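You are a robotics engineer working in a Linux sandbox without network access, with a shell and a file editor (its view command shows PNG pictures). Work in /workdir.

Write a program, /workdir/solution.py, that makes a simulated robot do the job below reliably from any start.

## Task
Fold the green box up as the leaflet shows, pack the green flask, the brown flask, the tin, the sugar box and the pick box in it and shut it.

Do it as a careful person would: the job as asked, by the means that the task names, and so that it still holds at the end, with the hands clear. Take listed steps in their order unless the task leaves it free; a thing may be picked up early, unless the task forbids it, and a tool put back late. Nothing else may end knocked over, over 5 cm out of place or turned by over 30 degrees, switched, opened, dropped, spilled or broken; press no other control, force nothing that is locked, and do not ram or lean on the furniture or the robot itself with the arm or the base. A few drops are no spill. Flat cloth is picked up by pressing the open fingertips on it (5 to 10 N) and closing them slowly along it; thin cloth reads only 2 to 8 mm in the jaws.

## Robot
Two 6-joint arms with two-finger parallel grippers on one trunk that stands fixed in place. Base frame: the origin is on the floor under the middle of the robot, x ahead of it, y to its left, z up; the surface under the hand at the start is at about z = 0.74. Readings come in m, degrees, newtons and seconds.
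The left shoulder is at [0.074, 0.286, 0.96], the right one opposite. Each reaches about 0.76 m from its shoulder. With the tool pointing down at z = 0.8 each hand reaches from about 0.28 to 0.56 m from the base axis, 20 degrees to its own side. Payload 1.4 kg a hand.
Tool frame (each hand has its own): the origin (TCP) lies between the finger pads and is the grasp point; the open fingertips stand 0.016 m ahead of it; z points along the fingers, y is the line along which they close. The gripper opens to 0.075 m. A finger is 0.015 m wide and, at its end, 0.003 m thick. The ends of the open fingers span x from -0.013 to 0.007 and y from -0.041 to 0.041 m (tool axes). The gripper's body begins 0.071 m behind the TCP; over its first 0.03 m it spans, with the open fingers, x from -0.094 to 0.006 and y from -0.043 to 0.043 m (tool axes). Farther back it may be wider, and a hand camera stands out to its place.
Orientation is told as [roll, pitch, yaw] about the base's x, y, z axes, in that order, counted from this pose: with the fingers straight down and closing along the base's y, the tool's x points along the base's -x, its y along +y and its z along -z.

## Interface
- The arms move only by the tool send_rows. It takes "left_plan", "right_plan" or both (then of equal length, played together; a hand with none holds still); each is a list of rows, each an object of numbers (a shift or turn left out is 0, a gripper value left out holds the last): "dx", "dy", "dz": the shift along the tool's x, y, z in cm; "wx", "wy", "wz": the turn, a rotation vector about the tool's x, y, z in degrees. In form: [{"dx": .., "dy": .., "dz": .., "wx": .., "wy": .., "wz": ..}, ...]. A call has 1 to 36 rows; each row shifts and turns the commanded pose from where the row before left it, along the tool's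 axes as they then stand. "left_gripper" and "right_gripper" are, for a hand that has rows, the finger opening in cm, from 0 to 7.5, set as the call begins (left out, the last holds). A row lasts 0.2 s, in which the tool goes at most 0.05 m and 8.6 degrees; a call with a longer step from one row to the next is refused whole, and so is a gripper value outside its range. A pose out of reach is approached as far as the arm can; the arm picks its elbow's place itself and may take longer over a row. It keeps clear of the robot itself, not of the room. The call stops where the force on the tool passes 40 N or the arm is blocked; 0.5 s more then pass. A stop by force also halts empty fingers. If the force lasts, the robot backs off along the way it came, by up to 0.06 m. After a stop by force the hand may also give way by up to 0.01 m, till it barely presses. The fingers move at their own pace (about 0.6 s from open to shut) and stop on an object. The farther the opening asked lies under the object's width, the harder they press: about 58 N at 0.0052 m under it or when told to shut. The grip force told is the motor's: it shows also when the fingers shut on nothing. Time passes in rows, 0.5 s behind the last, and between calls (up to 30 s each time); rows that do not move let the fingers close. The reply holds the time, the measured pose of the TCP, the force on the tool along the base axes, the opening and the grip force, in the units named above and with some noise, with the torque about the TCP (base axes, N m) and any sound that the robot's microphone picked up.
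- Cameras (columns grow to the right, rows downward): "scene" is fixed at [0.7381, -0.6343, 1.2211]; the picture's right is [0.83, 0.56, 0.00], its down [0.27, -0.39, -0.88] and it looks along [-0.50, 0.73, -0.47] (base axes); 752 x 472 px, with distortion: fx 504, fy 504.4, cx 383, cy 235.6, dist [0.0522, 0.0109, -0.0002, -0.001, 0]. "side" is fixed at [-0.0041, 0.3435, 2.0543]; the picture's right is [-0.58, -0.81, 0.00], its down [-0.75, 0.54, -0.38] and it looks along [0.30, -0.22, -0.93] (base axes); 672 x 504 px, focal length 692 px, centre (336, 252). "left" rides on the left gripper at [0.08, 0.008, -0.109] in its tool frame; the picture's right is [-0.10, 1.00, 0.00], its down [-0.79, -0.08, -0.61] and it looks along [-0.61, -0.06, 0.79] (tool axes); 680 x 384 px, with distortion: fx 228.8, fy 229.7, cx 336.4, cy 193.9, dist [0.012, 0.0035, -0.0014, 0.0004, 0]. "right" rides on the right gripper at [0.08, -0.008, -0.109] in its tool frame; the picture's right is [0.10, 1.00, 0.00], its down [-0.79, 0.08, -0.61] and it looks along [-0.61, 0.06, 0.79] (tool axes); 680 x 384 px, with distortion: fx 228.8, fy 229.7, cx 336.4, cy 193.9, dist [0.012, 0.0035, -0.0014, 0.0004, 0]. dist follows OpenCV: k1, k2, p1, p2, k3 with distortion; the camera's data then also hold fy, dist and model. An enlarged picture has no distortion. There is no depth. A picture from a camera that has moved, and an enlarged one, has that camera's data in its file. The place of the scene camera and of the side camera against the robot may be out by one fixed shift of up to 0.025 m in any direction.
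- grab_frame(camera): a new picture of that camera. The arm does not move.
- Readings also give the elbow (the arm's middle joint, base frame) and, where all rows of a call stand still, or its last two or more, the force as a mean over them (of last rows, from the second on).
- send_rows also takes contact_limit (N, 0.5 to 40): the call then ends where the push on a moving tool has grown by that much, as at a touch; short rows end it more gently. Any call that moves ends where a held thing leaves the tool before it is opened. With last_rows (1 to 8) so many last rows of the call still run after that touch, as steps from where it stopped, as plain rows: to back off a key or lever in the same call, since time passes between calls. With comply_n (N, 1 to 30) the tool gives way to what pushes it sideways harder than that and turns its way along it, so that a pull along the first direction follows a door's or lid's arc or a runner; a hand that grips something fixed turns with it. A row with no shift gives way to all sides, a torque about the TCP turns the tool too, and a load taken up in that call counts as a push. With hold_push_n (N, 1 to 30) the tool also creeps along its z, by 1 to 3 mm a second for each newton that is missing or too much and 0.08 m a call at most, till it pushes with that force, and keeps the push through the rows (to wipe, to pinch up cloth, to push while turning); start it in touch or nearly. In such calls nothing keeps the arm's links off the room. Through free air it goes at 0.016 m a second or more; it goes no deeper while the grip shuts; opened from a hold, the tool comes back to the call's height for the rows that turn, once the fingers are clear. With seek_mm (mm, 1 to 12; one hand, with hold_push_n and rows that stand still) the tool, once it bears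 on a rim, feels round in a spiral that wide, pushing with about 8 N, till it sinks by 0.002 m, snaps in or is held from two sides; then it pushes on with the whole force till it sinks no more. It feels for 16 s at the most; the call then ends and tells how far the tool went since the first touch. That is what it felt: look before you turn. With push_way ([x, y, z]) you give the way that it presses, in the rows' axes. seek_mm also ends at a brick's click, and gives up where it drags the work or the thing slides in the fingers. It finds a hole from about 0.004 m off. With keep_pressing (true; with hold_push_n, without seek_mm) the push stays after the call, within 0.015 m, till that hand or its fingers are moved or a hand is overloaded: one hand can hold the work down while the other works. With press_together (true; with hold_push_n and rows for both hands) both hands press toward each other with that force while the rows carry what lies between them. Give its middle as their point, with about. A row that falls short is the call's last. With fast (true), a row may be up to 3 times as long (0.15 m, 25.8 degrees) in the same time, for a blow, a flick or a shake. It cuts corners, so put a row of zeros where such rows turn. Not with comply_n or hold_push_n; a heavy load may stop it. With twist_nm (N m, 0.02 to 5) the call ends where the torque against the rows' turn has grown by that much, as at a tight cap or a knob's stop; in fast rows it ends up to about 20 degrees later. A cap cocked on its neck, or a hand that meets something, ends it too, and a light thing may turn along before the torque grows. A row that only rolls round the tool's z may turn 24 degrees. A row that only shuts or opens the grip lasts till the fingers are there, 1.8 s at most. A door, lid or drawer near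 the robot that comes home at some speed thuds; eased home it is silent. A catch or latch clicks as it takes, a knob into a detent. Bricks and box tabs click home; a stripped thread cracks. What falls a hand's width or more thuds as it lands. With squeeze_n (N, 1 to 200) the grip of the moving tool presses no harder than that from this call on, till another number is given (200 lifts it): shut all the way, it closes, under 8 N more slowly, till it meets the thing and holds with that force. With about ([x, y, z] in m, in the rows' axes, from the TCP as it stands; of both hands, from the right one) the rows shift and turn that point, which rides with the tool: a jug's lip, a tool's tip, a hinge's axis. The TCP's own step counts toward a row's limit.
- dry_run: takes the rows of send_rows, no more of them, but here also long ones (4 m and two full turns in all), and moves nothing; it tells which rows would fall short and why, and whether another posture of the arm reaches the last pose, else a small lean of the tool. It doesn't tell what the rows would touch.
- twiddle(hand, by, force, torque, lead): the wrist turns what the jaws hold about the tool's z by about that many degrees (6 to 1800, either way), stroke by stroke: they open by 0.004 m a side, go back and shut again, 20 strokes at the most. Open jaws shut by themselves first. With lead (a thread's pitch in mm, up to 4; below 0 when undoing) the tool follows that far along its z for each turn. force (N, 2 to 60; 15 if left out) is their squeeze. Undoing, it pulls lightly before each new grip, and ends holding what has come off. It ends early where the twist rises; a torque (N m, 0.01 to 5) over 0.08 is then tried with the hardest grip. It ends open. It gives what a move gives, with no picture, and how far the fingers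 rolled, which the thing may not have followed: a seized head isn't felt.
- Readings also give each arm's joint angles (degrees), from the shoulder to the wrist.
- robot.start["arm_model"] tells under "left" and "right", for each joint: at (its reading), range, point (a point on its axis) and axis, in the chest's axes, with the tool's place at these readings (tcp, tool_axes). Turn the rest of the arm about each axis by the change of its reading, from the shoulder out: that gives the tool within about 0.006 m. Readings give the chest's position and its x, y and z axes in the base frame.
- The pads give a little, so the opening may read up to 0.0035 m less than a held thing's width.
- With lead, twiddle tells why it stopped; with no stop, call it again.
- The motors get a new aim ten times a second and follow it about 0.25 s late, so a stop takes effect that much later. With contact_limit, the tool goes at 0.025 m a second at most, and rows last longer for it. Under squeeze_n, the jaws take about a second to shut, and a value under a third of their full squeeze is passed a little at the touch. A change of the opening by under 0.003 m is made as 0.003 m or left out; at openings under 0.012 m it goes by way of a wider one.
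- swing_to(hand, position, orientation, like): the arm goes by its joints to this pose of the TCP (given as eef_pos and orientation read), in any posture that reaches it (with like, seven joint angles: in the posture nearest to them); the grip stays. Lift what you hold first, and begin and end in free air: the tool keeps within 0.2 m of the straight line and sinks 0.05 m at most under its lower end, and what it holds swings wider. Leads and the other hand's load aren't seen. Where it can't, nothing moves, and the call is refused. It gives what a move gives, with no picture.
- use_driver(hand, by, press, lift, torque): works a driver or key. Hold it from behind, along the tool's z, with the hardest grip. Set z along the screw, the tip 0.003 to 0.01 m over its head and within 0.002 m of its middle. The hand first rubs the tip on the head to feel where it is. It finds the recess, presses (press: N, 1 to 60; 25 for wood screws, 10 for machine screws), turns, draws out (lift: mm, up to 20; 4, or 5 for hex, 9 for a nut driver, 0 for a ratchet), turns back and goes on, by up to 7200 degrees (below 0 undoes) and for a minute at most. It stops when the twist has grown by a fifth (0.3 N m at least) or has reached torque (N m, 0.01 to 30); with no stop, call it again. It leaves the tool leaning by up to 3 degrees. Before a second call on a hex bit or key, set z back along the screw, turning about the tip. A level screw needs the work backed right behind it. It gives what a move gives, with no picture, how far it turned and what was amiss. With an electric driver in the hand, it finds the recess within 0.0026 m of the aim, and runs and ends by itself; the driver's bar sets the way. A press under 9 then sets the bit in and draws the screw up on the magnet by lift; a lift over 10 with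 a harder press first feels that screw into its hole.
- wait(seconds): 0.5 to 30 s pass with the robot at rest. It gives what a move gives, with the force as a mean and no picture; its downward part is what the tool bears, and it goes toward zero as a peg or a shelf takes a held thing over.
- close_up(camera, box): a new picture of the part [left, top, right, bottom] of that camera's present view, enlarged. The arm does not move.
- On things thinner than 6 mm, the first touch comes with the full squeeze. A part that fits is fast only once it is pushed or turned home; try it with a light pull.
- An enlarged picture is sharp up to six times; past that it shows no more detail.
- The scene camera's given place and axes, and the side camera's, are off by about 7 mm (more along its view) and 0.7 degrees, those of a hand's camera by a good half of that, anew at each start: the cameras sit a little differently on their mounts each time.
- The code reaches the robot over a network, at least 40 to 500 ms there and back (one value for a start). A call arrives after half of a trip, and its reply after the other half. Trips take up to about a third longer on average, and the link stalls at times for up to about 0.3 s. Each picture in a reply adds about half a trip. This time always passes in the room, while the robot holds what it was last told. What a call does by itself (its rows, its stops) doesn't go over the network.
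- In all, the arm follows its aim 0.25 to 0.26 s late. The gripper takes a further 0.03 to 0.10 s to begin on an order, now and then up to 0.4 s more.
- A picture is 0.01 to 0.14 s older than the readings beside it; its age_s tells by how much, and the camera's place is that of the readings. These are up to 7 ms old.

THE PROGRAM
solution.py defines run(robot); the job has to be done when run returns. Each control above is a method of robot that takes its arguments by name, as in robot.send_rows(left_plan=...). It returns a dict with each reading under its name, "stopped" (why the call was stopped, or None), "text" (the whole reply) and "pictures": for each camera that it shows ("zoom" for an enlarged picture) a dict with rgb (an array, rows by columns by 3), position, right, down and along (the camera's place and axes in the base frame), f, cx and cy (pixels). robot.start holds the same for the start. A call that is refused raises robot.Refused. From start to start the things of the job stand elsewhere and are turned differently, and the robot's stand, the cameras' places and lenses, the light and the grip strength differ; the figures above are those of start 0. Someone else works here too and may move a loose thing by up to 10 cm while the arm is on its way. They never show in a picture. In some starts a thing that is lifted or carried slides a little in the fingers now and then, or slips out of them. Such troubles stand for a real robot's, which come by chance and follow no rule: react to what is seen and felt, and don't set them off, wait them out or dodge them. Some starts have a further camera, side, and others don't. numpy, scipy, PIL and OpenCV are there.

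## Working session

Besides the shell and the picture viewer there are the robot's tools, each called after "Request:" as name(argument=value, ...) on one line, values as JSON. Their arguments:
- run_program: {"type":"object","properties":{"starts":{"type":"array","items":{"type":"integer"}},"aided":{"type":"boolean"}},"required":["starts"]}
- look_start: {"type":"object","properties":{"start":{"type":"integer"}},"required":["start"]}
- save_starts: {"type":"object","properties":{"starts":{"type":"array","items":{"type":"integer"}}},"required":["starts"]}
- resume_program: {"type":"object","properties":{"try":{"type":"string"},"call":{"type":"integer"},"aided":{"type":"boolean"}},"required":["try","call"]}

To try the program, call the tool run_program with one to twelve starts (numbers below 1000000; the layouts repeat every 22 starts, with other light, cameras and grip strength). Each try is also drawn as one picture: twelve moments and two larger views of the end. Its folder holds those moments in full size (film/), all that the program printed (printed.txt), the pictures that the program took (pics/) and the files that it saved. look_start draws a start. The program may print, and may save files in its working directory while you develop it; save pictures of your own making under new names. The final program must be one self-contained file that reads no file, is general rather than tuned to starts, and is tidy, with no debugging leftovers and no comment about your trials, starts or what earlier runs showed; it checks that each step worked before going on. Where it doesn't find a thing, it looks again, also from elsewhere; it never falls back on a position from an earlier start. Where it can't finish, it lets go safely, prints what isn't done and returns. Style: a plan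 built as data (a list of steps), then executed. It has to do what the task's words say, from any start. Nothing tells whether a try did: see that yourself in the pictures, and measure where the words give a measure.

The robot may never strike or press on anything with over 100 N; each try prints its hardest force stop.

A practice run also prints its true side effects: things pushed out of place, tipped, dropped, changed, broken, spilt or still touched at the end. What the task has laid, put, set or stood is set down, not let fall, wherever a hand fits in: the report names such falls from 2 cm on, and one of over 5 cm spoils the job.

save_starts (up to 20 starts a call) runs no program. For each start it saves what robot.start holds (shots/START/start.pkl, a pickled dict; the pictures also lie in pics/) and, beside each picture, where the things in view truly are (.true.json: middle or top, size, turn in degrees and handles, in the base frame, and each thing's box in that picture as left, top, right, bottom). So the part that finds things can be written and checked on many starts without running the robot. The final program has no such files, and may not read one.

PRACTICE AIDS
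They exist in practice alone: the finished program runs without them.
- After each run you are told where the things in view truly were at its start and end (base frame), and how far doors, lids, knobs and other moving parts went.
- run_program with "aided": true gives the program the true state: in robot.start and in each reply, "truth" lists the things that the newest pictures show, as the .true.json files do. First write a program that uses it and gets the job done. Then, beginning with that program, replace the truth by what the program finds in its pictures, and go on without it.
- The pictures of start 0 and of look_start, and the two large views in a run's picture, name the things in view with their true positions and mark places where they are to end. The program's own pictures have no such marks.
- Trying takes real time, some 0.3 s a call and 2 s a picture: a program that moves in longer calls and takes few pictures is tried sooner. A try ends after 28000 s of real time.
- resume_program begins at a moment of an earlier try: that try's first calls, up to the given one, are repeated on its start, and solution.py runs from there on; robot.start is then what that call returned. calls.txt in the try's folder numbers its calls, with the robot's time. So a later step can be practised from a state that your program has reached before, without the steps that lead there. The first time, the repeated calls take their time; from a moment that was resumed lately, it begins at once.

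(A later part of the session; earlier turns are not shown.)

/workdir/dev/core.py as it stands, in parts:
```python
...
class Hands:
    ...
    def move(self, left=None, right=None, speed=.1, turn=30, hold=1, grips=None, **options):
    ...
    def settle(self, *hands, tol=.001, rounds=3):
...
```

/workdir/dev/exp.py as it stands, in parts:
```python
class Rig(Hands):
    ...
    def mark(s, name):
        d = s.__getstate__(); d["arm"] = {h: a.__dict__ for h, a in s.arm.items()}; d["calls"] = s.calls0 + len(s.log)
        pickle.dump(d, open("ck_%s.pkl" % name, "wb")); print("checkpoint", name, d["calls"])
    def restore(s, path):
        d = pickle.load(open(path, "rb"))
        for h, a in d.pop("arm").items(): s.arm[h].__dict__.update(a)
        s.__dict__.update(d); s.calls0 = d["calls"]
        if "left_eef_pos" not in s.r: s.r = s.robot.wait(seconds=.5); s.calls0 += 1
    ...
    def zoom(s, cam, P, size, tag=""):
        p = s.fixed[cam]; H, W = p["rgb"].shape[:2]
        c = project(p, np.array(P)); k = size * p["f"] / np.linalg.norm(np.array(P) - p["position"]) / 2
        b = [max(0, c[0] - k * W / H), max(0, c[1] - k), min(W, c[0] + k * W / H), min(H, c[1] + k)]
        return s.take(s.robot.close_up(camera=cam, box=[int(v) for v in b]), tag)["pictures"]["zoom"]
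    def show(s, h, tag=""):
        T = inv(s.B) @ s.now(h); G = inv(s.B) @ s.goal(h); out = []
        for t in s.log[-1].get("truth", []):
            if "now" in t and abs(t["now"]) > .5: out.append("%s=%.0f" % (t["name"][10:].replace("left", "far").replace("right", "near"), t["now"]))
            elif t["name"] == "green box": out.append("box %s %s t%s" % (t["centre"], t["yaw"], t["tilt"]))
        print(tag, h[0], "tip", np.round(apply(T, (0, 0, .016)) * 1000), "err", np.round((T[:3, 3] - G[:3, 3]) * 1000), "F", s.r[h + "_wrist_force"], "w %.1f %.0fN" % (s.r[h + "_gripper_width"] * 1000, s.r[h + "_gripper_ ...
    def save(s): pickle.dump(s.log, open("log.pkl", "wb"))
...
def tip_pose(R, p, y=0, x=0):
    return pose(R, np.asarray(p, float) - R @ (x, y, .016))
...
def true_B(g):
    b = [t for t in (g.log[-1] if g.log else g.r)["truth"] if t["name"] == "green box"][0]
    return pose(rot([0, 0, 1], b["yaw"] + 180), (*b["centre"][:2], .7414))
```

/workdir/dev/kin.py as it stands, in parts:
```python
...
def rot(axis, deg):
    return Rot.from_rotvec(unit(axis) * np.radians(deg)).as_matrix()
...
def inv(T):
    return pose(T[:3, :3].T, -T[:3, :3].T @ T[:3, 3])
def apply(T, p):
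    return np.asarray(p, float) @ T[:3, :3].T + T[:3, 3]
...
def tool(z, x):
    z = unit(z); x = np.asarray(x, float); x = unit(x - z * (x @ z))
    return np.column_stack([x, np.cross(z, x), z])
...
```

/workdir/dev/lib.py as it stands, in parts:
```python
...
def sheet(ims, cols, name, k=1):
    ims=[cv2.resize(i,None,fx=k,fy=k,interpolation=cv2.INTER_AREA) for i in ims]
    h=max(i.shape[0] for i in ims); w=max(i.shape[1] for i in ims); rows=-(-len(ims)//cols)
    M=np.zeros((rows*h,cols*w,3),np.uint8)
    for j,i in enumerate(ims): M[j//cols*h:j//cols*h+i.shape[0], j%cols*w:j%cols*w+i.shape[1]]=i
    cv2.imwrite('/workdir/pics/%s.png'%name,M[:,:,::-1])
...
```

```bash
cd /workdir && cat dev/core.py dev/exp.py dev/mk.sh dev/lib.py dev/v.py dev/mock.py dev/e2.py
```

```text
def rays(pic, xy):
    K = np.array([[pic["f"], 0, pic["cx"]], [0, pic.get("fy", pic["f"]), pic["cy"]], [0, 0, 1]])
    n = cv2.undistortPoints(np.asarray(xy, float).reshape(-1, 1, 2), K, np.array(pic.get("dist", (0,) * 5), float))[:, 0]
    return np.column_stack([n, np.ones(len(n))])
def green_mask(rgb):
    f = cv2.GaussianBlur(rgb.astype(np.float32), (0, 0), 1)
    r, g, b = f[..., 0], f[..., 1], f[..., 2]
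    return (g > 1.14 * r + 2) & (g > 1.04 * b + 2) & (g > 30)
def _flat_distance():
    m = np.zeros((800, 1000), np.uint8)
    for poly in OUTLINE.values():
        cv2.fillPoly(m, [np.round((poly[:, 1::-1] * 1000 + [550, 400]) * 16).astype(np.int32)], 1, shift=4)
    m = cv2.morphologyEx(m, cv2.MORPH_CLOSE, np.ones((7, 7), np.uint8))
    return (cv2.distanceTransform(1 - m, cv2.DIST_L2, 5) - cv2.distanceTransform(m, cv2.DIST_L2, 5)) / 1000
FLAT_DISTANCE = _flat_distance()
def flat_distance(P):
    return ndimage.map_coordinates(FLAT_DISTANCE, (P[:, :2] * 1000 + [400, 550]).T, order=1, mode="nearest")
def find_blank(pic, C, guess=None):
    """Pose of the camera in the frame of the flat blank, and the share of the green border that fits."""
    m = cv2.morphologyEx(green_mask(pic["rgb"]).astype(np.uint8), cv2.MORPH_CLOSE, np.ones((5, 5), np.uint8))
    n, lab, stats, _ = cv2.connectedComponentsWithStats(m)
    if n < 2: return None, 0
    m = (lab == 1 + stats[1:, 4].argmax()).astype(np.uint8)
    xy = max(cv2.findContours(m, cv2.RETR_EXTERNAL, cv2.CHAIN_APPROX_NONE)[0], key=len)[:, 0]
    H, W = m.shape; lum = pic["rgb"].mean(2)
    dark = cv2.morphologyEx(((lum < .62 * np.median(lum[m > 0])) & (m == 0)).astype(np.uint8), cv2.MORPH_OPEN, np.ones((6, 6), np.uint8))
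    dark = cv2.dilate(dark, np.ones((9, 9), np.uint8))
    xy = xy[(xy[:, 0] > 2) & (xy[:, 0] < W - 3) & (xy[:, 1] > 2) & (xy[:, 1] < H - 3) & (dark[xy[:, 1], xy[:, 0]] == 0)]
    if len(xy) < 80: return None, 0
    D = rays(pic, xy[::max(1, len(xy) // 250)]); body = np.argwhere(m > 0)[:, ::-1]; Din = rays(pic, body[::max(1, len(body) // 150)])
    def on_card(X, D):
        d = D @ X[:3, :3].T
        return X[:3, 3] + d * ((THICK / 2 - X[2, 3]) / np.minimum(d[:, 2], -.03))[:, None]
    if guess is None:
        X = pose(p=(0, 0, -TABLE)) @ C; P = on_card(X, D); mid = (np.percentile(P, 3, 0) + np.percentile(P, 97, 0)) / 2
        seeds = [pose(p=(0, dv, 0)) @ pose(rot((0, 0, 1), -a)) @ pose(p=-mid * [1, 1, 0]) @ X for a in range(0, 360, 30) for dv in (-.13, -.065, 0)]
    else:
        seeds = [inv(guess) @ C]
    best = (None, -1)
    for X0 in seeds:
        def place(x): return pose(rot((0, 0, 1), x[2]), (x[0], x[1], 0)) @ nudge(X0, np.r_[0, 0, 0, np.radians(x[3:6])]) + pose(np.zeros((3, 3)), (0, 0, x[6])) - np.diag([0, 0, 0, 1])
        def res(x):
            X = place(x)
            return np.r_[flat_distance(on_card(X, D)), np.maximum(flat_distance(on_card(X, Din)), 0), x[3:6] * .001, x[6] * .3]
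        x = np.zeros(7)
        for scale in (.03, .01, .004):
            x = least_squares(res, x, loss="cauchy", f_scale=scale, x_scale=[.01, .01, 2, 2, 2, 2, .01], diff_step=None, max_nfev=15).x
        r = res(x); score = np.mean(np.abs(r[:len(D)]) < .003) - np.mean(r[len(D):-4] > .003)
        if score > best[1]: best = (place(x), score)
    return best
def level(B):
    return pose(rot((0, 0, 1), np.degrees(np.arctan2(B[1, 0] - B[0, 1], B[0, 0] + B[1, 1]))), (B[0, 3], B[1, 3], TABLE + THICK / 2))
def cam_mount(h):
    s = 1 if h == "left" else -1
    return pose(tool((-.61, -.06 * s, .79), (-.0977 * s, .9952, 0)), (.08, .008 * s, -.109))
def gravity_load(h, q):
    T, P, A = fk(h, q, True); mass = (1.5, 1, .5, .9)
    at = ((P[1] + P[2]) / 2, (P[2] + P[3]) / 2, (P[3] + P[4]) / 2, P[4] + T[:3, 2] * .05)
    return T, P, A, np.array([0] + [sum(A[j] @ np.cross(at[k] - P[j], (0, 0, -9.81 * mass[k])) for k in range(j - 1, 4)) for j in range(1, 5)] + [0])
SAG = np.array([0, .09, .13, .35, .7, 0])
STIFFNESS = np.array([80, 80, 80, 10, 10, 10])
def strain(h, q, load):
    """How far the joints' aim must lie beyond q to exert load: a force (base axes) and its torque arm (tool axes)."""
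    T, P, A = fk(h, q, True)
    return np.degrees(np.cross(A, apply(T, load[3:]) - P) @ load[:3] / STIFFNESS)
FRICTION = np.array([.4, 1.4, 1.05, .7, .5, .6])
class Arm:
    """What is known of one arm: where its hand truly is for given joint readings."""
    SIGMA = np.r_[2, 2, 2, 5, 2, 2, 20, 20, 12, .4, .4, 4, 4, 4, .5, .5, .5]
    def __init__(self, name):
        self.name = name; self.x = np.zeros(17); self.seen = []; self.local = None
        self.foot = pose(p=(.06, .3 if name == "left" else -.3, .92))
    def rigid(self, q, x, sag=None):
        sag = gravity_load(self.name, q)[3] * SAG if sag is None else sag
        return nudge(self.foot, np.r_[x[6:9] / 1000, np.radians(x[9:11]), 0]) @ inv(self.foot) @ fk(self.name, q + x[:6] + sag)
    def mount(self, x=None):
        x = self.x if x is None else x
        return nudge(cam_mount(self.name), np.r_[x[11:14] / 1000, np.radians(x[14:17])])
    @staticmethod
    def kernel(A, B):
        d = (((A[:, None] - B[None]) / [35, 25, 25, 50, 70, 200]) ** 2).sum(-1)
        return np.exp(-d / 2)
    def true_pose(self, q):
        T = self.rigid(q, self.x)
        if self.local is None: return T
        d = (self.kernel(q[None], self.local[0]) @ self.local[1])[0]
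        return pose(Rot.from_rotvec(np.radians(d[3:])).as_matrix() @ T[:3, :3], T[:3, 3] + d[:3] / 1000)
    def joints_for(self, T):
        G = T
        for _ in range(5):
            q, margin = ik(self.name, G); N = self.true_pose(q); F = fk(self.name, q)
            G = pose(T[:3, :3] @ N[:3, :3].T @ F[:3, :3], F[:3, 3] + T[:3, 3] - N[:3, 3])
        return ik(self.name, G)
    def learn(self, q, C):
        self.seen.append((q, C, gravity_load(self.name, q)[3] * SAG))
        Q = np.array([s[0] for s in self.seen]); K = self.kernel(Q, Q); I = np.eye(len(Q))
        Ks = [K * s ** 2 + I * n ** 2 for s, n in ((5, .8), (2, .8), (1.5, .8), (.2, .2), (.2, .2), (.2, .2))]
        white = [np.linalg.inv(np.linalg.cholesky(k)) for k in Ks]
        def errors(x):
            M = inv(self.mount(x)); out = []
            for q, C, sag in self.seen:
                T, N = C @ M, self.rigid(q, x, sag)
                out.append(np.r_[(T[:3, 3] - N[:3, 3]) * 1000, rotvec(T[:3, :3] @ N[:3, :3].T)])
            return np.array(out)
        def res(x):
            E = errors(x)
            return np.concatenate([w @ E[:, i] for i, w in enumerate(white)] + [x / self.SIGMA])
        self.x = least_squares(res, self.x, max_nfev=3).x
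        E = errors(self.x); S = (5, 2, 1.5, .2, .2, .2)
        self.local = Q, np.column_stack([S[i] ** 2 * np.linalg.solve(Ks[i], E[:, i]) for i in range(6)])
class Hands:
    """Moves the hands along true poses, making up for the joints' friction."""
    def __init__(self, robot):
        self.robot = robot; self.r = robot.start; self.log = []
        self.arm = {h: Arm(h) for h in HANDS}
        self.cmd = {h: read_pose(self.r, h) for h in HANDS}
        self.aim = {h: self.q(h) for h in HANDS}
        self.lead = {h: np.zeros(6) for h in HANDS}
        self.load = {h: np.zeros(6) for h in HANDS}
    def q(self, h): return ik(h, read_pose(self.r, h))[0]
    def now(self, h): return self.arm[h].true_pose(self.q(h))
    def goal(self, h): return self.arm[h].true_pose(self.aim[h])
    def take(self, r, tag=""):
        if "left_eef_pos" in r: self.r = r
        self.log.append({**self.r, **r, "tag": tag, "pictures": dict(r["pictures"]), "T": {h: self.now(h) for h in HANDS}, "goal": {h: self.goal(h) for h in HANDS}, "mount": {h: self.arm[h].mount() for h in HANDS}})
        return r
    def play(self, Q, grips=None, tag="", loads=None, ramp=None, **options):
        """Q: per hand, a list of joint aims, one per row."""
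        rows = {}
        for h, qs in Q.items():
            rows[h] = []
            old = self.load[h].copy(); self.load[h] = np.array((loads or {}).get(h, old), float)
            for i, q in enumerate(qs):
                t = min(1, (i + 1) / (ramp or max(1, len(qs) - 1)))
                give = strain(h, q, old) * (1 - t) + strain(h, q, self.load[h]) * t
                self.lead[h] = np.clip(self.lead[h] + 6 * (q - self.aim[h]), -FRICTION, FRICTION); self.aim[h] = q
                rows[h].append(fk(h, np.clip(q + give + self.lead[h], LIM[:, 0] + .3, LIM[:, 1] - .3)))
        fine = {h: [] for h in rows}; last = dict(self.cmd)
        for i in range(len(next(iter(rows.values())))):
            D = [inv(last[h]) @ rows[h][i] for h in rows]
            n = int(max(max(np.linalg.norm(d[:3, 3]) / .048, np.linalg.norm(rotvec(d[:3, :3])) / 8.4) for d in D)) + 1
            for h in rows:
                fine[h] += [blend(last[h], rows[h][i], (k + 1) / n) for k in range(n)]; last[h] = rows[h][i]
        for a in range(0, len(next(iter(fine.values()))), 36):
            args = {h + "_gripper": float(np.clip(w * 100, 0, 7.5)) for h, w in (grips or {}).items()}
            for h in fine:
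                args[h + "_plan"] = []
                for T in fine[h][a:a + 36]:
                    D = inv(self.cmd[h]) @ T; self.cmd[h] = T
                    args[h + "_plan"].append(dict(zip(("dx", "dy", "dz", "wx", "wy", "wz"), map(float, [*D[:3, 3] * 100, *rotvec(D[:3, :3])]))))
            r = self.take(self.robot.send_rows(**args, **options), tag)
            if r["stopped"]:
                print("STOP", tag, r["stopped"]); break
        return r
    def move(self, left=None, right=None, speed=.1, turn=30, hold=1, grips=None, **options):
        paths = {h: [p] if isinstance(p, np.ndarray) else list(p) for h, p in (("left", left), ("right", right)) if p is not None}
        for h in [*(grips or {}), *options.get("loads", {})]:
            paths.setdefault(h, [self.goal(h)])
        Q = {h: [] for h in paths}; last = {h: self.goal(h) for h in paths}
        for i in range(max(len(p) for p in paths.values())):
            to = {h: p[min(i, len(p) - 1)] for h, p in paths.items()}
            D = [inv(last[h]) @ to[h] for h in paths]
            n = int(max(max(np.linalg.norm(d[:3, 3]) / speed, np.linalg.norm(rotvec(d[:3, :3])) / turn) for d in D) / .2) + 1
            for h in paths:
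                for k in range(n):
                    q, margin = self.arm[h].joints_for(blend(last[h], to[h], (k + 1) / n))
                    if margin < 0: print("out of reach", h, options.get("tag"), np.round(q), round(margin, 1))
                    Q[h].append(q)
            last = to
        return self.play({h: qs + qs[-1:] * hold for h, qs in Q.items()}, grips, **options)
    def swing(self, left=None, right=None, grips=None, **options):
        """Moves by the joints, for long ways through free air."""
        to = {h: self.arm[h].joints_for(T)[0] for h, T in (("left", left), ("right", right)) if T is not None}
        n = int(max(np.abs((q - self.aim[h]) / [4, 4, 5, 6, 6, 8]).max() for h, q in to.items())) + 1
        return self.play({h: list(np.linspace(self.aim[h], q, n + 1)[1:]) + [q] for h, q in to.items()}, grips, **options)
    def settle(self, *hands, tol=.001, rounds=3):
        for _ in range(rounds):
            off = [h for h in hands if np.linalg.norm(self.now(h)[:3, 3] - self.goal(h)[:3, 3]) > tol]
            if not off: return
            for h in off:
                e = self.aim[h] - self.q(h); lag = self.lead[h] + e
                self.lead[h] = np.where(np.abs(e) < .1, self.lead[h], np.where(e * lag > 0, np.sign(e) * np.maximum(np.abs(lag), FRICTION * .8), np.sign(e) * FRICTION * .7))
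            rows = {h: fk(h, self.aim[h] + self.lead[h] + strain(h, self.aim[h], self.load[h])) for h in off}; args = {}
            for h, T in rows.items():
                D = inv(self.cmd[h]) @ T; self.cmd[h] = T
                args[h + "_plan"] = [dict(zip(("dx", "dy", "dz", "wx", "wy", "wz"), map(float, [*D[:3, 3] * 100, *rotvec(D[:3, :3])]))), {}]
            self.take(self.robot.send_rows(**args), "settle")
    def picture(self, cam, tag=""):
        return self.take(self.robot.grab_frame(camera=cam), tag)["pictures"][cam]
    def camera(self, h): return self.now(h) @ self.arm[h].mount()
class Rig(Hands):
    def __getstate__(s): return {k: v for k, v in s.__dict__.items() if k not in ("robot", "log", "r")}
    def mark(s, name):
        d = s.__getstate__(); d["arm"] = {h: a.__dict__ for h, a in s.arm.items()}; d["calls"] = s.calls0 + len(s.log)
        pickle.dump(d, open("ck_%s.pkl" % name, "wb")); print("checkpoint", name, d["calls"])
    def restore(s, path):
        d = pickle.load(open(path, "rb"))
        for h, a in d.pop("arm").items(): s.arm[h].__dict__.update(a)
        s.__dict__.update(d); s.calls0 = d["calls"]
        if "left_eef_pos" not in s.r: s.r = s.robot.wait(seconds=.5); s.calls0 += 1
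    calls0 = 0
    def zoom(s, cam, P, size, tag=""):
        p = s.fixed[cam]; H, W = p["rgb"].shape[:2]
        c = project(p, np.array(P)); k = size * p["f"] / np.linalg.norm(np.array(P) - p["position"]) / 2
        b = [max(0, c[0] - k * W / H), max(0, c[1] - k), min(W, c[0] + k * W / H), min(H, c[1] + k)]
        return s.take(s.robot.close_up(camera=cam, box=[int(v) for v in b]), tag)["pictures"]["zoom"]
    def show(s, h, tag=""):
        T = inv(s.B) @ s.now(h); G = inv(s.B) @ s.goal(h); out = []
        for t in s.log[-1].get("truth", []):
            if "now" in t and abs(t["now"]) > .5: out.append("%s=%.0f" % (t["name"][10:].replace("left", "far").replace("right", "near"), t["now"]))
            elif t["name"] == "green box": out.append("box %s %s t%s" % (t["centre"], t["yaw"], t["tilt"]))
        print(tag, h[0], "tip", np.round(apply(T, (0, 0, .016)) * 1000), "err", np.round((T[:3, 3] - G[:3, 3]) * 1000), "F", s.r[h + "_wrist_force"], "w %.1f %.0fN" % (s.r[h + "_gripper_width"] * 1000, s.r[h + "_gripper_force"]), "|", ", ".join(sorted(out)))
    def save(s): pickle.dump(s.log, open("log.pkl", "wb"))
    def see_flat(s, h, pic=None):
        pic = pic or s.picture(h, "cal"); C = s.camera(h)
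        X, sc = find_blank(pic, C, s.B)
        if X is None: return
        C2, n, tot = fit_camera(pic, frames(s.B, {}), s.B @ X, reaches=(6, 4, 3))
        if n > 60 and n > .55 * tot: s.arm[h].learn(s.q(h), C2)
        print("cal", h, n, tot, np.round((C2 @ inv(s.arm[h].mount()) - C @ inv(s.arm[h].mount()))[:3, 3] * 1000, 1))
    def begin(s):
        P = s.robot.start["pictures"]; s.fixed = {c: P[c] for c in ("scene", "side") if c in P}
        flat = frames(np.eye(4), {})
        X = {c: fit_camera(P[c], flat, find_blank(P[c], cam_pose(P[c]))[0], reaches=(6, 4, 3))[0] for c in ("left", "scene")}
        B = level(cam_pose(P["scene"]) @ inv(X["scene"])); tip = (B @ X["left"] @ inv(cam_mount("left")))[:3, 3]
        B[:2, 3] += (read_pose(s.r, "left")[:3, 3] - tip)[:2]; s.B = B; print("B", B[:3, 3])
        s.arm["left"].learn(s.q("left"), B @ X["left"])
        for h, views in (("left", [(-.06, .05, .12, 0, 0, 15), (0, 0, .1, 80, 0, 20), (.03, .02, .1, -75, 20, 10), (0, 0, .1, 0, -25, 35)]),
                         ("right", [(-.08, -.25, .14, 0, 0, 25), (-.03, -.2, .1, 70, 0, 30), (0, -.15, .1, -70, 15, 35), (0, -.1, .1, 0, -20, 45)])):
            if h == "right": s.swing(left=pose(rot((0, 0, 1), 20) @ DOWN, (.3, .42, .95)))
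            for u, v, z, spin, lean, tilt in views:
                p = apply(B, (u, v, z)); e = unit(p - [.06, .3 if h == "left" else -.3, p[2]])
                s.swing(**{h: pose(rot(np.cross(e, (0, 0, 1)), tilt) @ rot(e, lean) @ rot((0, 0, 1), spin) @ tool((0, 0, -1), -e), p)}); s.see_flat(h)
        s.swing(right=pose(DOWN, (.3, -.3, .97)))
        print({h: np.round(a.x, 1) for h, a in s.arm.items()})
def tip_pose(R, p, y=0, x=0):
    return pose(R, np.asarray(p, float) - R @ (x, y, .016))
def angle(g, name):
    name = "green box " + name.replace("far", "left").replace("near", "right")
    return [t["now"] for t in (g.log[-1] if g.log else g.r)["truth"] if t["name"] == name][0]
def true_B(g):
    b = [t for t in (g.log[-1] if g.log else g.r)["truth"] if t["name"] == "green box"][0]
    return pose(rot([0, 0, 1], b["yaw"] + 180), (*b["centre"][:2], .7414))
#!/bin/bash
cd /workdir; cat dev/kin.py dev/model.py dev/core.py dev/exp.py "$@" > solution.py
import os, sys
for f in ('kin','model','core'): exec(open('/workdir/dev/%s.py'%f).read())
def sheet(ims, cols, name, k=1):
    ims=[cv2.resize(i,None,fx=k,fy=k,interpolation=cv2.INTER_AREA) for i in ims]
    h=max(i.shape[0] for i in ims); w=max(i.shape[1] for i in ims); rows=-(-len(ims)//cols)
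    M=np.zeros((rows*h,cols*w,3),np.uint8)
    for j,i in enumerate(ims): M[j//cols*h:j//cols*h+i.shape[0], j%cols*w:j%cols*w+i.shape[1]]=i
    cv2.imwrite('/workdir/pics/%s.png'%name,M[:,:,::-1])
def true_box(l):
    b=[t for t in l["truth"] if t["name"]=="green box"][0]
    return pose(rot([0,0,1], b["yaw"] + 180), (*b["centre"][:2], .7414))
def last(k=1):
    import glob
    return sorted(glob.glob('/workdir/runs/*'))[-k]
def load(d=None):
    L=pickle.load(open((d or last())+'/log.pkl','rb'))
    for i in range(1,len(L)):
        if 'left_eef_pos' not in L[i]: L[i]={**L[i-1],**L[i]}
    return L
exec(open('/workdir/dev/lib.py').read())
tag=sys.argv[1] if len(sys.argv)>1 else 'v'; cols=int(sys.argv[2]) if len(sys.argv)>2 else 3; k=float(sys.argv[3]) if len(sys.argv)>3 else .6
L=load(sys.argv[4] if len(sys.argv)>4 else None); ims=[]
for l in L:
    if l['tag'].startswith(tag):
        for p in l['pictures'].values():
            im=(255*(p['rgb']/255.)**.75).astype(np.uint8); cv2.putText(im,l['tag'],(5,25),0,.8,(255,255,0),2); ims.append(im)
sheet(ims,cols,'v',k)
"""Ideal robot, to catch crashes and reach problems: mock.py RUN_DIR [call]"""
import sys, os, runpy
exec(open('/workdir/dev/lib.py').read())
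L=load(sys.argv[1]); k=int(sys.argv[2]) if len(sys.argv)>2 else len(L)
class R:
    class Refused(Exception): pass
    def __init__(s):
        s.start=dict(L[min(k,len(L))-1]); s.cmd={h:read_pose(s.start,h) for h in HANDS}; s.r=dict(s.start); s.n=0
        s.pics={c:p for l in L[:k] for c,p in l['pictures'].items()}
        s.r['truth']=list({t['name']:t for l in L[:k] for t in l.get('truth',[])}.values())
    def send_rows(s,**a):
        s.n+=1
        for h in HANDS:
            for r in a.get(h+'_plan',[]):
                d=[r.get(x,0) for x in('dx','dy','dz','wx','wy','wz')]
                assert np.linalg.norm(d[:3])<=5 and np.linalg.norm(d[3:])<=8.6,d
                s.cmd[h]=nudge(s.cmd[h],np.r_[np.array(d[:3])/100,np.radians(d[3:])])
            s.r[h+'_eef_pos']=list(s.cmd[h][:3,3]); s.r[h+'_orientation']=list(Rot.from_matrix(s.cmd[h][:3,:3]@DOWN).as_euler('xyz',degrees=True))
            if h+'_gripper' in a: s.r[h+'_gripper_width']=a[h+'_gripper']/100
        return dict(s.r,pictures={},stopped=None)
    def wait(s,seconds): return dict(s.r,pictures={},stopped=None)
    def grab_frame(s,camera): return dict(pictures={camera:s.pics.get(camera) or next(iter(s.pics.values()))},stopped=None,truth=s.r['truth'])
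    def close_up(s,camera,box): return dict(pictures={'zoom':s.pics.get('zoom') or s.pics[camera]},stopped=None,truth=s.r['truth'])
os.makedirs('/tmp/mock',exist_ok=True); os.chdir('/tmp/mock')
import io, contextlib
buf=io.StringIO(); r=R()
try:
    with contextlib.redirect_stdout(buf): runpy.run_path('/workdir/solution.py')['run'](r)
finally:
    bad=[l for l in buf.getvalue().splitlines() if 'reach' in l]
    print('mock calls',r.n,'reach problems',len(bad),*bad[:4],sep='\n' if bad else ' ')
def run(robot):
    g = Rig(robot); g.restore("/workdir/runs/007_start0/ck_hover.pkl")
    try:
        B = g.B; h = "left"; off = B @ inv(true_B(g))
        def P(beta, w, ua=.090, z=.0014):
            R = rot((0, -1, 0), beta) @ tool((0, 0, -1), (0, 1, 0))
            s = np.sign(R[0, 1])
            return B @ tip_pose(R, (ua, 0, z), y=-s * w / 2)
        def down(f, y): return {h: np.r_[0, 0, -f, 0, y * np.sign(tool((0, 0, -1), (0, 1, 0))[0, 1]), .016]}
        for sq, f in ((4, 10), (7, 14), (12, 20)):
            g.move(left=P(-2.5, .075, z=.012), grips={h: .075}, loads=down(0, 0)); g.settle(h)
            g.move(left=P(-2.5, .075), speed=.03); g.move(loads=down(f, -.02), hold=3); g.show(h, "press")
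            g.move(left=P(-2.5, .069), grips={h: .055}, squeeze_n=sq, hold=2, loads=down(f, -.03)); g.show(h, "close")
            g.move(left=[P(10, .066), P(22, .058)], turn=20, loads=down(f, -.03)); g.show(h, "roll"); g.zoom("scene", apply(B, (.14, 0, .01)), .12, "v")
            if angle(g, "far side") > 10: break
            g.move(left=P(0, .075, z=.02), loads=down(0, 0), grips={h: .075}); B = off @ true_B(g)
        for beta, w in [(28, .045), (28, .03), (28, .02), (28, .012), (38, .012), (45, .012)]:
            g.move(left=P(beta, w, ua=.094), grips={h: w}, speed=.04, turn=15, loads=down(6, -w / 2), squeeze_n=20); g.show(h, "%d %.3f" % (beta, w))
            if w in (.045, .02) or beta == 45: g.zoom("scene", apply(B, (.12, 0, .02)), .14, "v")
        g.move(left=P(0, .02, ua=.095), grips={h: .02}); g.show(h, "back")
        g.move(left=P(0, .075), grips={h: .075}, loads=down(0, 0)); g.show(h, "open")
        g.move(left=P(0, .075, z=.09)); g.show(h, "up"); g.zoom("scene", apply(B, (.12, 0, .03)), .2, "v")
        for i in range(2): g.take(robot.wait(seconds=10)); g.show(h, "wait")
    finally: g.save()
```

View /workdir/start0/pics/000_scene.png

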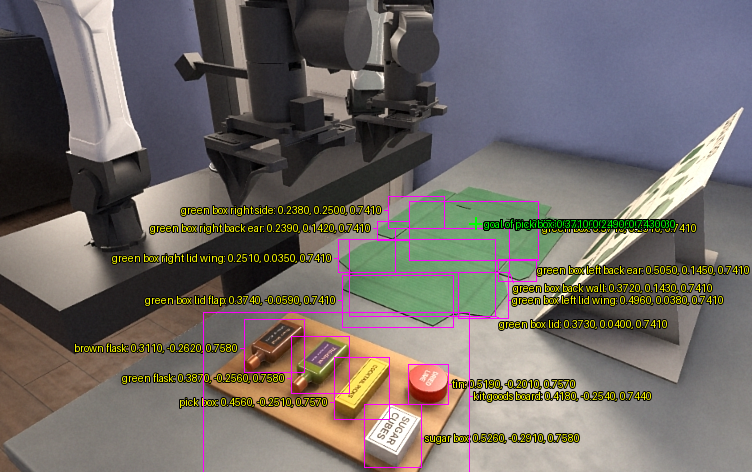

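```bash
cd /workdir && ls pics runs/011_start0 runs/011_start0/pics shots/0 shots/0/pics && cat runs/011_start0/printed.txt | head -40
```

```text
pics:
all_scene.png
all_side.png
fit.png
grip.png
rect.png
v.png

runs/011_start0:
calls.txt
film
film.png
log.pkl
pics
printed.txt
solution.py

runs/011_start0/pics:
049_zoom.json
049_zoom.png
061_zoom.json
061_zoom.png
073_zoom.json
073_zoom.png
075_zoom.json
075_zoom.png
078_zoom.json
078_zoom.png
083_zoom.json
083_zoom.png
088_zoom.json
088_zoom.png

shots/0:
pics
start.pkl

shots/0/pics:
000_left.json
000_left.png
000_left.true.json
000_right.json
000_right.png
000_right.true.json
000_scene.json
000_scene.png
000_scene.true.json
000_side.json
000_side.png
000_side.true.json
press l tip [124.   1.  -4.] err [-3.  1. -3.] F [2.0, -1.4, 15.1] w 74.6 0N | box [0.371, 0.251, 0.741] -179.0 t0
close l tip [127.  -1.  -2.] err [ 2. -1. -2.] F [7.5, -0.6, 8.3] w 66.8 6N | box [0.371, 0.251, 0.741] -179.0 t0
roll l tip [118.  -2.  10.] err [ 1. -2. -2.] F [5.2, 0.3, 5.7] w 55.1 0N | box [0.371, 0.251, 0.741] -179.0 t0
press l tip [123.  -1.  -5.] err [-2. -0. -4.] F [0.9, -1.6, 18.0] w 74.6 0N | box [0.369, 0.25, 0.742] -179.0 t0
close l tip [125.  -2.  -3.] err [ 2. -1. -3.] F [5.7, -0.7, 11.7] w 67.1 9N | box [0.369, 0.25, 0.741] -179.0 t0, far side=1
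roll l tip [114.  -5.   9.] err [-1. -3. -3.] F [5.5, -0.8, 10.6] w 54.6 0N | box [0.369, 0.25, 0.741] -179.0 t0
press l tip [121.  -1.  -6.] err [-3. -0. -5.] F [-2.9, -0.7, 22.7] w 74.6 0N | box [0.368, 0.25, 0.742] -179.0 t0
close l tip [123.  -2.  -4.] err [ 1. -1. -4.] F [3.0, -1.4, 16.2] w 69.2 15N | box [0.369, 0.25, 0.741] -179.0 t0, far side=1
roll l tip [112.  -4.   7.] err [-2. -3. -5.] F [4.6, 1.0, 13.2] w 56.4 0N | box [0.366, 0.25, 0.741] -179.0 t0, far side=10
28 0.045 l tip [112.  -4.  12.] err [ 1. -3.  0.] F [4.7, -0.5, 4.6] w 46.0 0N | box [0.366, 0.25, 0.741] -179.0 t0, far side=10
28 0.030 l tip [107.  -3.  10.] err [ 3. -2.  1.] F [4.2, -1.6, 1.4] w 33.0 0N | box [0.366, 0.25, 0.741] -179.0 t0, far side=10
28 0.020 l tip [101.  -3.   6.] err [ 1. -2.  0.] F [5.0, -0.3, 2.3] w 19.8 0N | box [0.366, 0.25, 0.741] -179.0 t0, far side=10
28 0.012 l tip [98. -3.  5.] err [ 2. -2.  0.] F [4.3, -1.2, 2.8] w 10.7 0N | box [0.365, 0.25, 0.741] -179.0 t0, far side=10
38 0.012 l tip [95. -3.  4.] err [-1. -2. -1.] F [-0.3, 0.1, 11.0] w 10.7 0N | box [0.364, 0.25, 0.741] -179.0 t0, far side=10
45 0.012 l tip [94. -3.  5.] err [-1. -2. -0.] F [0.0, -0.8, 10.3] w 10.7 0N | box [0.364, 0.25, 0.741] -179.0 t0, far side=10
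back l tip [106.  -0.  -1.] err [ 3.  1. -2.] F [-5.7, 0.6, 5.1] w 19.5 0N | box [0.369, 0.25, 0.742] -179.0 t0, far side=4
open l tip [125.  -1.   2.] err [ 1. -0.  0.] F [-7.0, 1.2, 1.4] w 74.9 0N | box [0.411, 0.254, 0.742] 178.0 t0, far side=7
up l tip [125.   0.  88.] err [ 1.  1. -2.] F [-0.2, -0.9, -3.4] w 74.9 0N | box [0.411, 0.254, 0.742] 178.0 t0, far side=8
wait l tip [126.   0.  90.] err [ 1.  1. -0.] F [-0.5, -1.1, -2.8] w 74.9 0N | box [0.411, 0.254, 0.742] 178.0 t0, far side=8
wait l tip [127.   1.  91.] err [2. 2. 1.] F [2.1, -1.1, -2.2] w 74.9 0N | box [0.411, 0.254, 0.742] 178.0 t0, far side=8
```

View /workdir/pics/grip.png

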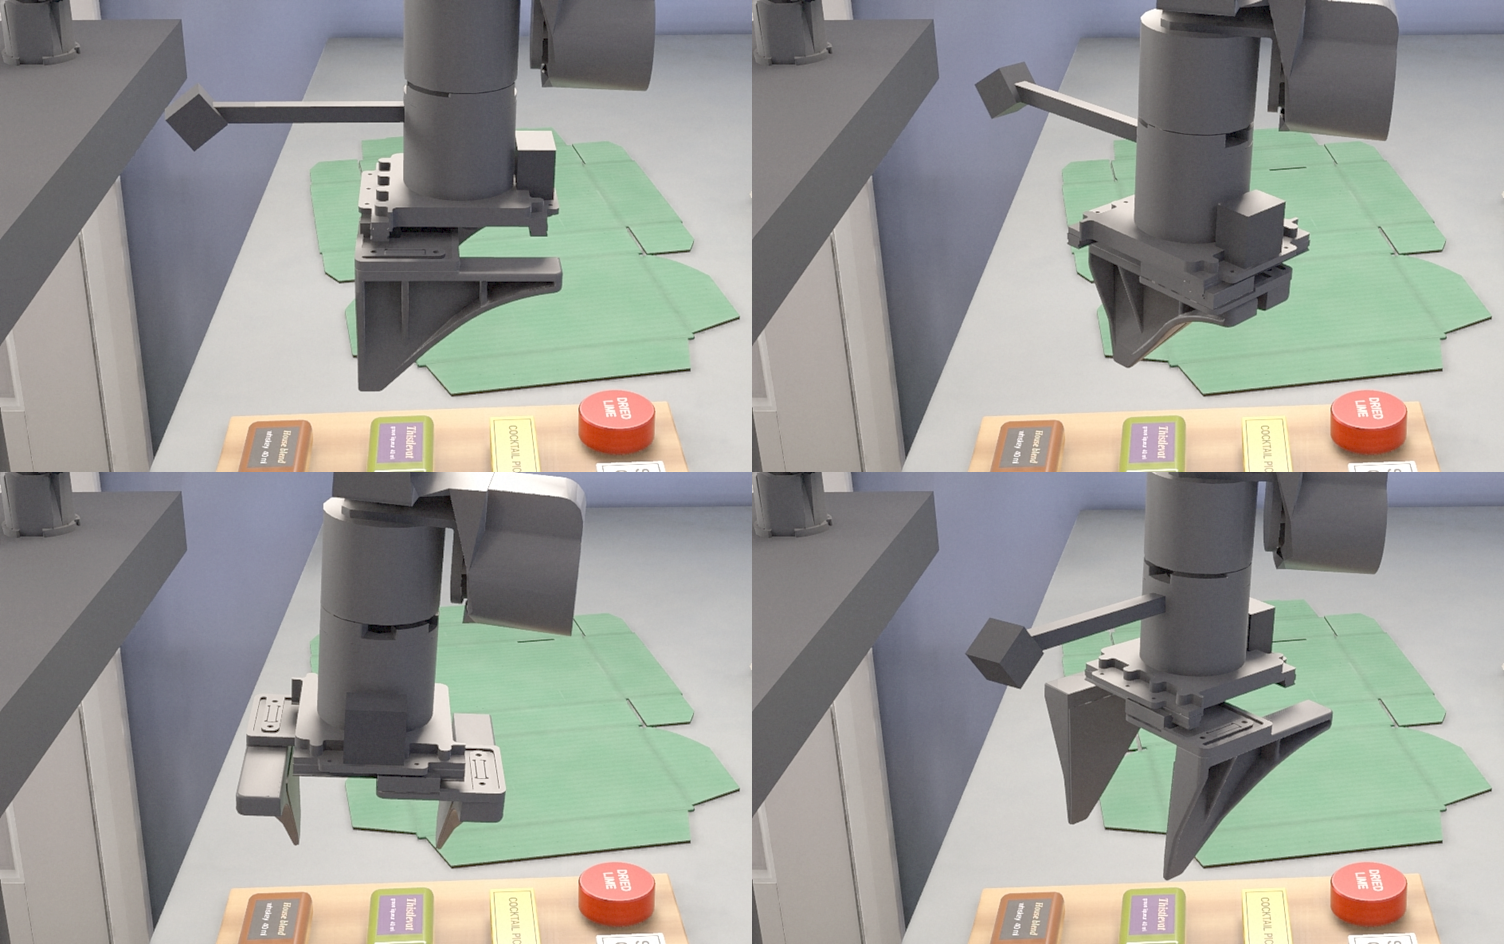

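```bash
cd /workdir && ls runs/002_start0/pics runs/003_start0/pics | head -80; cat shots/0/pics/000_scene.true.json | head -c 2500
```

```text
runs/002_start0/pics:
000_left.json
000_left.png
000_right.json
000_right.png
000_scene.json
000_scene.png
000_side.json
000_side.png
001_zoom.json
001_zoom.png
002_zoom.json
002_zoom.png
003_zoom.json
003_zoom.png
004_zoom.json
004_zoom.png
005_zoom.json
005_zoom.png
006_zoom.json
006_zoom.png
007_zoom.json
007_zoom.png

runs/003_start0/pics:
000_left.json
000_left.png
000_right.json
000_right.png
000_scene.json
000_scene.png
000_side.json
000_side.png
007_left.json
007_left.png
010_left.json
010_left.png
014_left.json
014_left.png
017_left.json
017_left.png
021_left.json
021_left.png
024_left.json
024_left.png
028_left.json
028_left.png
{"time_s": 0.0, "things": [{"name": "green box", "centre": [0.371, 0.251, 0.741], "size": [0.213, 0.163, 0.003], "yaw": -179.0, "tilt": 0, "foot_top_z": [0.74, 0.743], "box": [409, 201, 538, 260]}, {"name": "green flask", "centre": [0.387, -0.256, 0.758], "size": [0.094, 0.04, 0.02], "yaw": -86.0, "tilt": 0, "foot_top_z": [0.748, 0.768], "box": [291, 336, 349, 393]}, {"name": "green box inside", "top": [0.371, 0.249, 0.743], "size": [0.186, 0.126], "yaw": -179.0}, {"name": "brown flask", "centre": [0.311, -0.262, 0.758], "size": [0.094, 0.04, 0.02], "yaw": -86.0, "tilt": 0, "foot_top_z": [0.748, 0.768], "box": [244, 319, 304, 372]}, {"name": "tin", "centre": [0.519, -0.201, 0.757], "size": [0.049, 0.049, 0.019], "yaw": -86.0, "tilt": 0, "foot_top_z": [0.748, 0.767], "box": [408, 364, 448, 404]}, {"name": "sugar box", "centre": [0.526, -0.291, 0.758], "size": [0.056, 0.04, 0.02], "yaw": -86.0, "tilt": 0, "foot_top_z": [0.748, 0.768], "box": [364, 404, 421, 467]}, {"name": "pick box", "centre": [0.456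, -0.251, 0.757], "size": [0.085, 0.028, 0.018], "yaw": -86.0, "tilt": 0, "foot_top_z": [0.748, 0.766], "box": [334, 357, 389, 419]}, {"name": "green box right lid wing", "centre": [0.251, 0.035, 0.741], "handles": [[0.234, 0.022, 0.741]], "moves": "turns", "axis": [-0.01, 1.0, 0.0], "pivot": [0.271, 0.039, 0.741], "now": 0.0, "shut_open": [90.0, 0.0], "box": [338, 239, 395, 272]}, {"name": "green box lid", "centre": [0.373, 0.04, 0.741], "moves": "turns", "axis": [-1.0, -0.01, 0.0], "pivot": [0.372, 0.116, 0.741], "now": 0.0, "shut_open": [90.0, 0.0], "box": [349, 239, 495, 316]}, {"name": "green box right back ear", "centre": [0.239, 0.142, 0.741], "handles": [[0.244, 0.119, 0.741]], "moves": "turns", "axis": [-1.0, -0.01, 0.0], "pivot": [0.238, 0.171, 0.741], "now": 0.0, "shut_open": [90.0, 0.0], "box": [377, 221, 409, 240]}, {"name": "green box back wall", "centre": [0.372, 0.143, 0.741], "moves": "turns", "axis": [-1.0, -0.01, 0.0], "pivot": [0.372, 0.169, 0.741], "now": -0.0, "shut_open": [90.0, 0.0], "box": [395, 228, 509, 272]}, {"name": "green box lid flap", "centre": [0.374, -0.059, 0.741], "handles": [[0.374, -0.074, 0.741]], "moves": "turns", "axis": [-1.0, -0.01, 0.0], "pivot": [0.374, -0.037, 0.741], "now": 0.0, "shut_open": [90.0, 0.0], "box": [342, 275, 453, 327]}, {"name": "kit goods board", "centre": [0.418, -0.254, 0.744], "size": [0.17, 0.29, 0.008], "yaw": -86.0, "tilt": 0, "foot_top_z": [0.74, 0.748], "box": [203, 312, 469, 477]}, {"name": 
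```

```bash
cd /workdir && python3 -c "
exec(open('dev/lib.py').read())
import glob
ims=[cv2.imread(f)[:,:,::-1] for f in sorted(glob.glob('runs/002_start0/pics/00[1-7]_zoom.png'))]
print([i.shape for i in ims])
sheet(ims,3,'v',.6)
"
```

```text
[(504, 672, 3), (504, 672, 3), (504, 672, 3), (504, 672, 3), (504, 672, 3), (504, 672, 3), (472, 752, 3)]
```

View /workdir/pics/v.png

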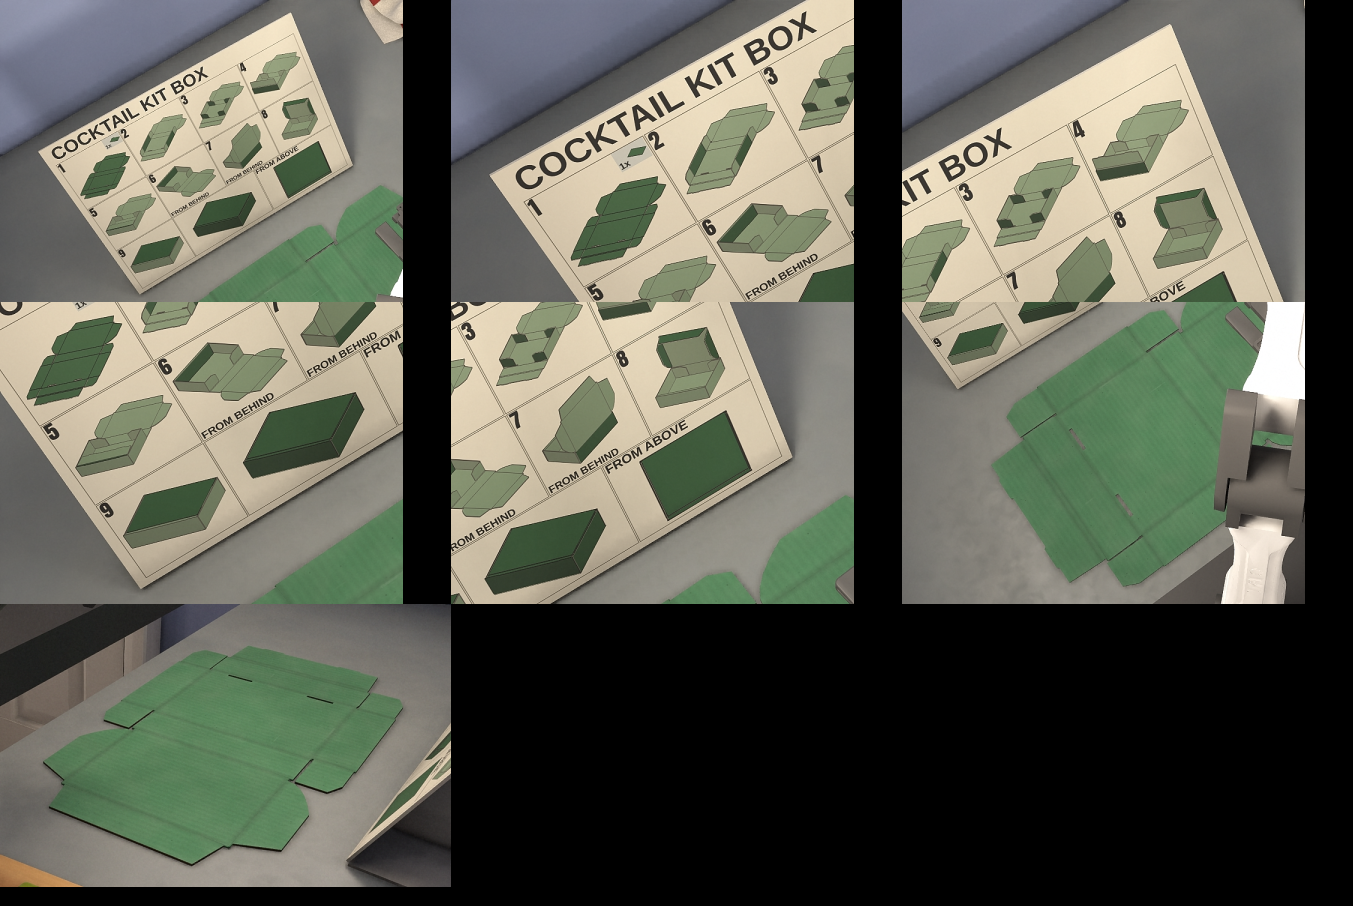

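```bash
cd /workdir && sed -i "s/s.pics.get('zoom') or s.pics\[camera\]/s.pics.get('zoom') or next(iter(s.pics.values()))/" dev/mock.py && cat > dev/e3.py <<'EOF'
def run(robot):
    g = Rig(robot); g.restore("/workdir/runs/007_start0/ck_hover.pkl")
    try:
        B = g.B; h = "left"; off = B @ inv(true_B(g))
        R0 = tool((0, 0, -1), (0, 1, 0)); s = np.sign(R0[0, 1])
        def P(beta, w, ua=.090, z=.0014):
            return B @ tip_pose(rot((0, -1, 0), beta) @ R0, (ua, 0, z), y=-s * w / 2)
        def down(f, y): return {h: np.r_[0, 0, -f, 0, y * s, .016]}
        g.move(left=P(-2.5, .075, z=.012), grips={h: .075}, loads=down(0, 0)); g.settle(h)
        g.move(left=P(-3, .075), speed=.03); g.move(loads=down(22, -.015), hold=3); g.show(h, "press")
        g.move(left=P(-3, .069), grips={h: .055}, squeeze_n=13, hold=2, loads=down(22, -.02)); g.show(h, "close")
        for b in (0, 3, 6, 9, 12, 15, 18):
            g.move(left=P(b, .069), turn=20, hold=0, loads={h: np.r_[0, 0, -22, 0, -.036 * s, .016]}); g.show(h, "roll %d" % b)
            if g.r["left_gripper_width"] < .06: break
        g.move(left=P(b, .069, z=.012), loads=down(0, 0), grips={h: .075}); g.show(h, "off")
        B = off @ true_B(g)
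        g.move(left=[P(0, .075, z=.015), P(-2, .075, z=.003)]); g.move(loads=down(18, -.036), hold=2); g.show(h, "press2")
        g.move(left=P(-2, .069), grips={h: .0}, squeeze_n=9, hold=2); g.show(h, "close2")
        for b in (5, 12, 20, 28, 20, 10, 0):
            g.move(left=P(b, min(.069, g.r["left_gripper_width"])), turn=20, hold=0); g.show(h, "roll %d" % b)
        g.zoom("scene", apply(B, (.12, 0, .02)), .2, "v")
        g.mark("s2")
    finally: g.save()
EOF
dev/mk.sh dev/e3.py && python3 dev/mock.py runs/007_start0 28
```

```text
mock calls 19 reach problems 0
```

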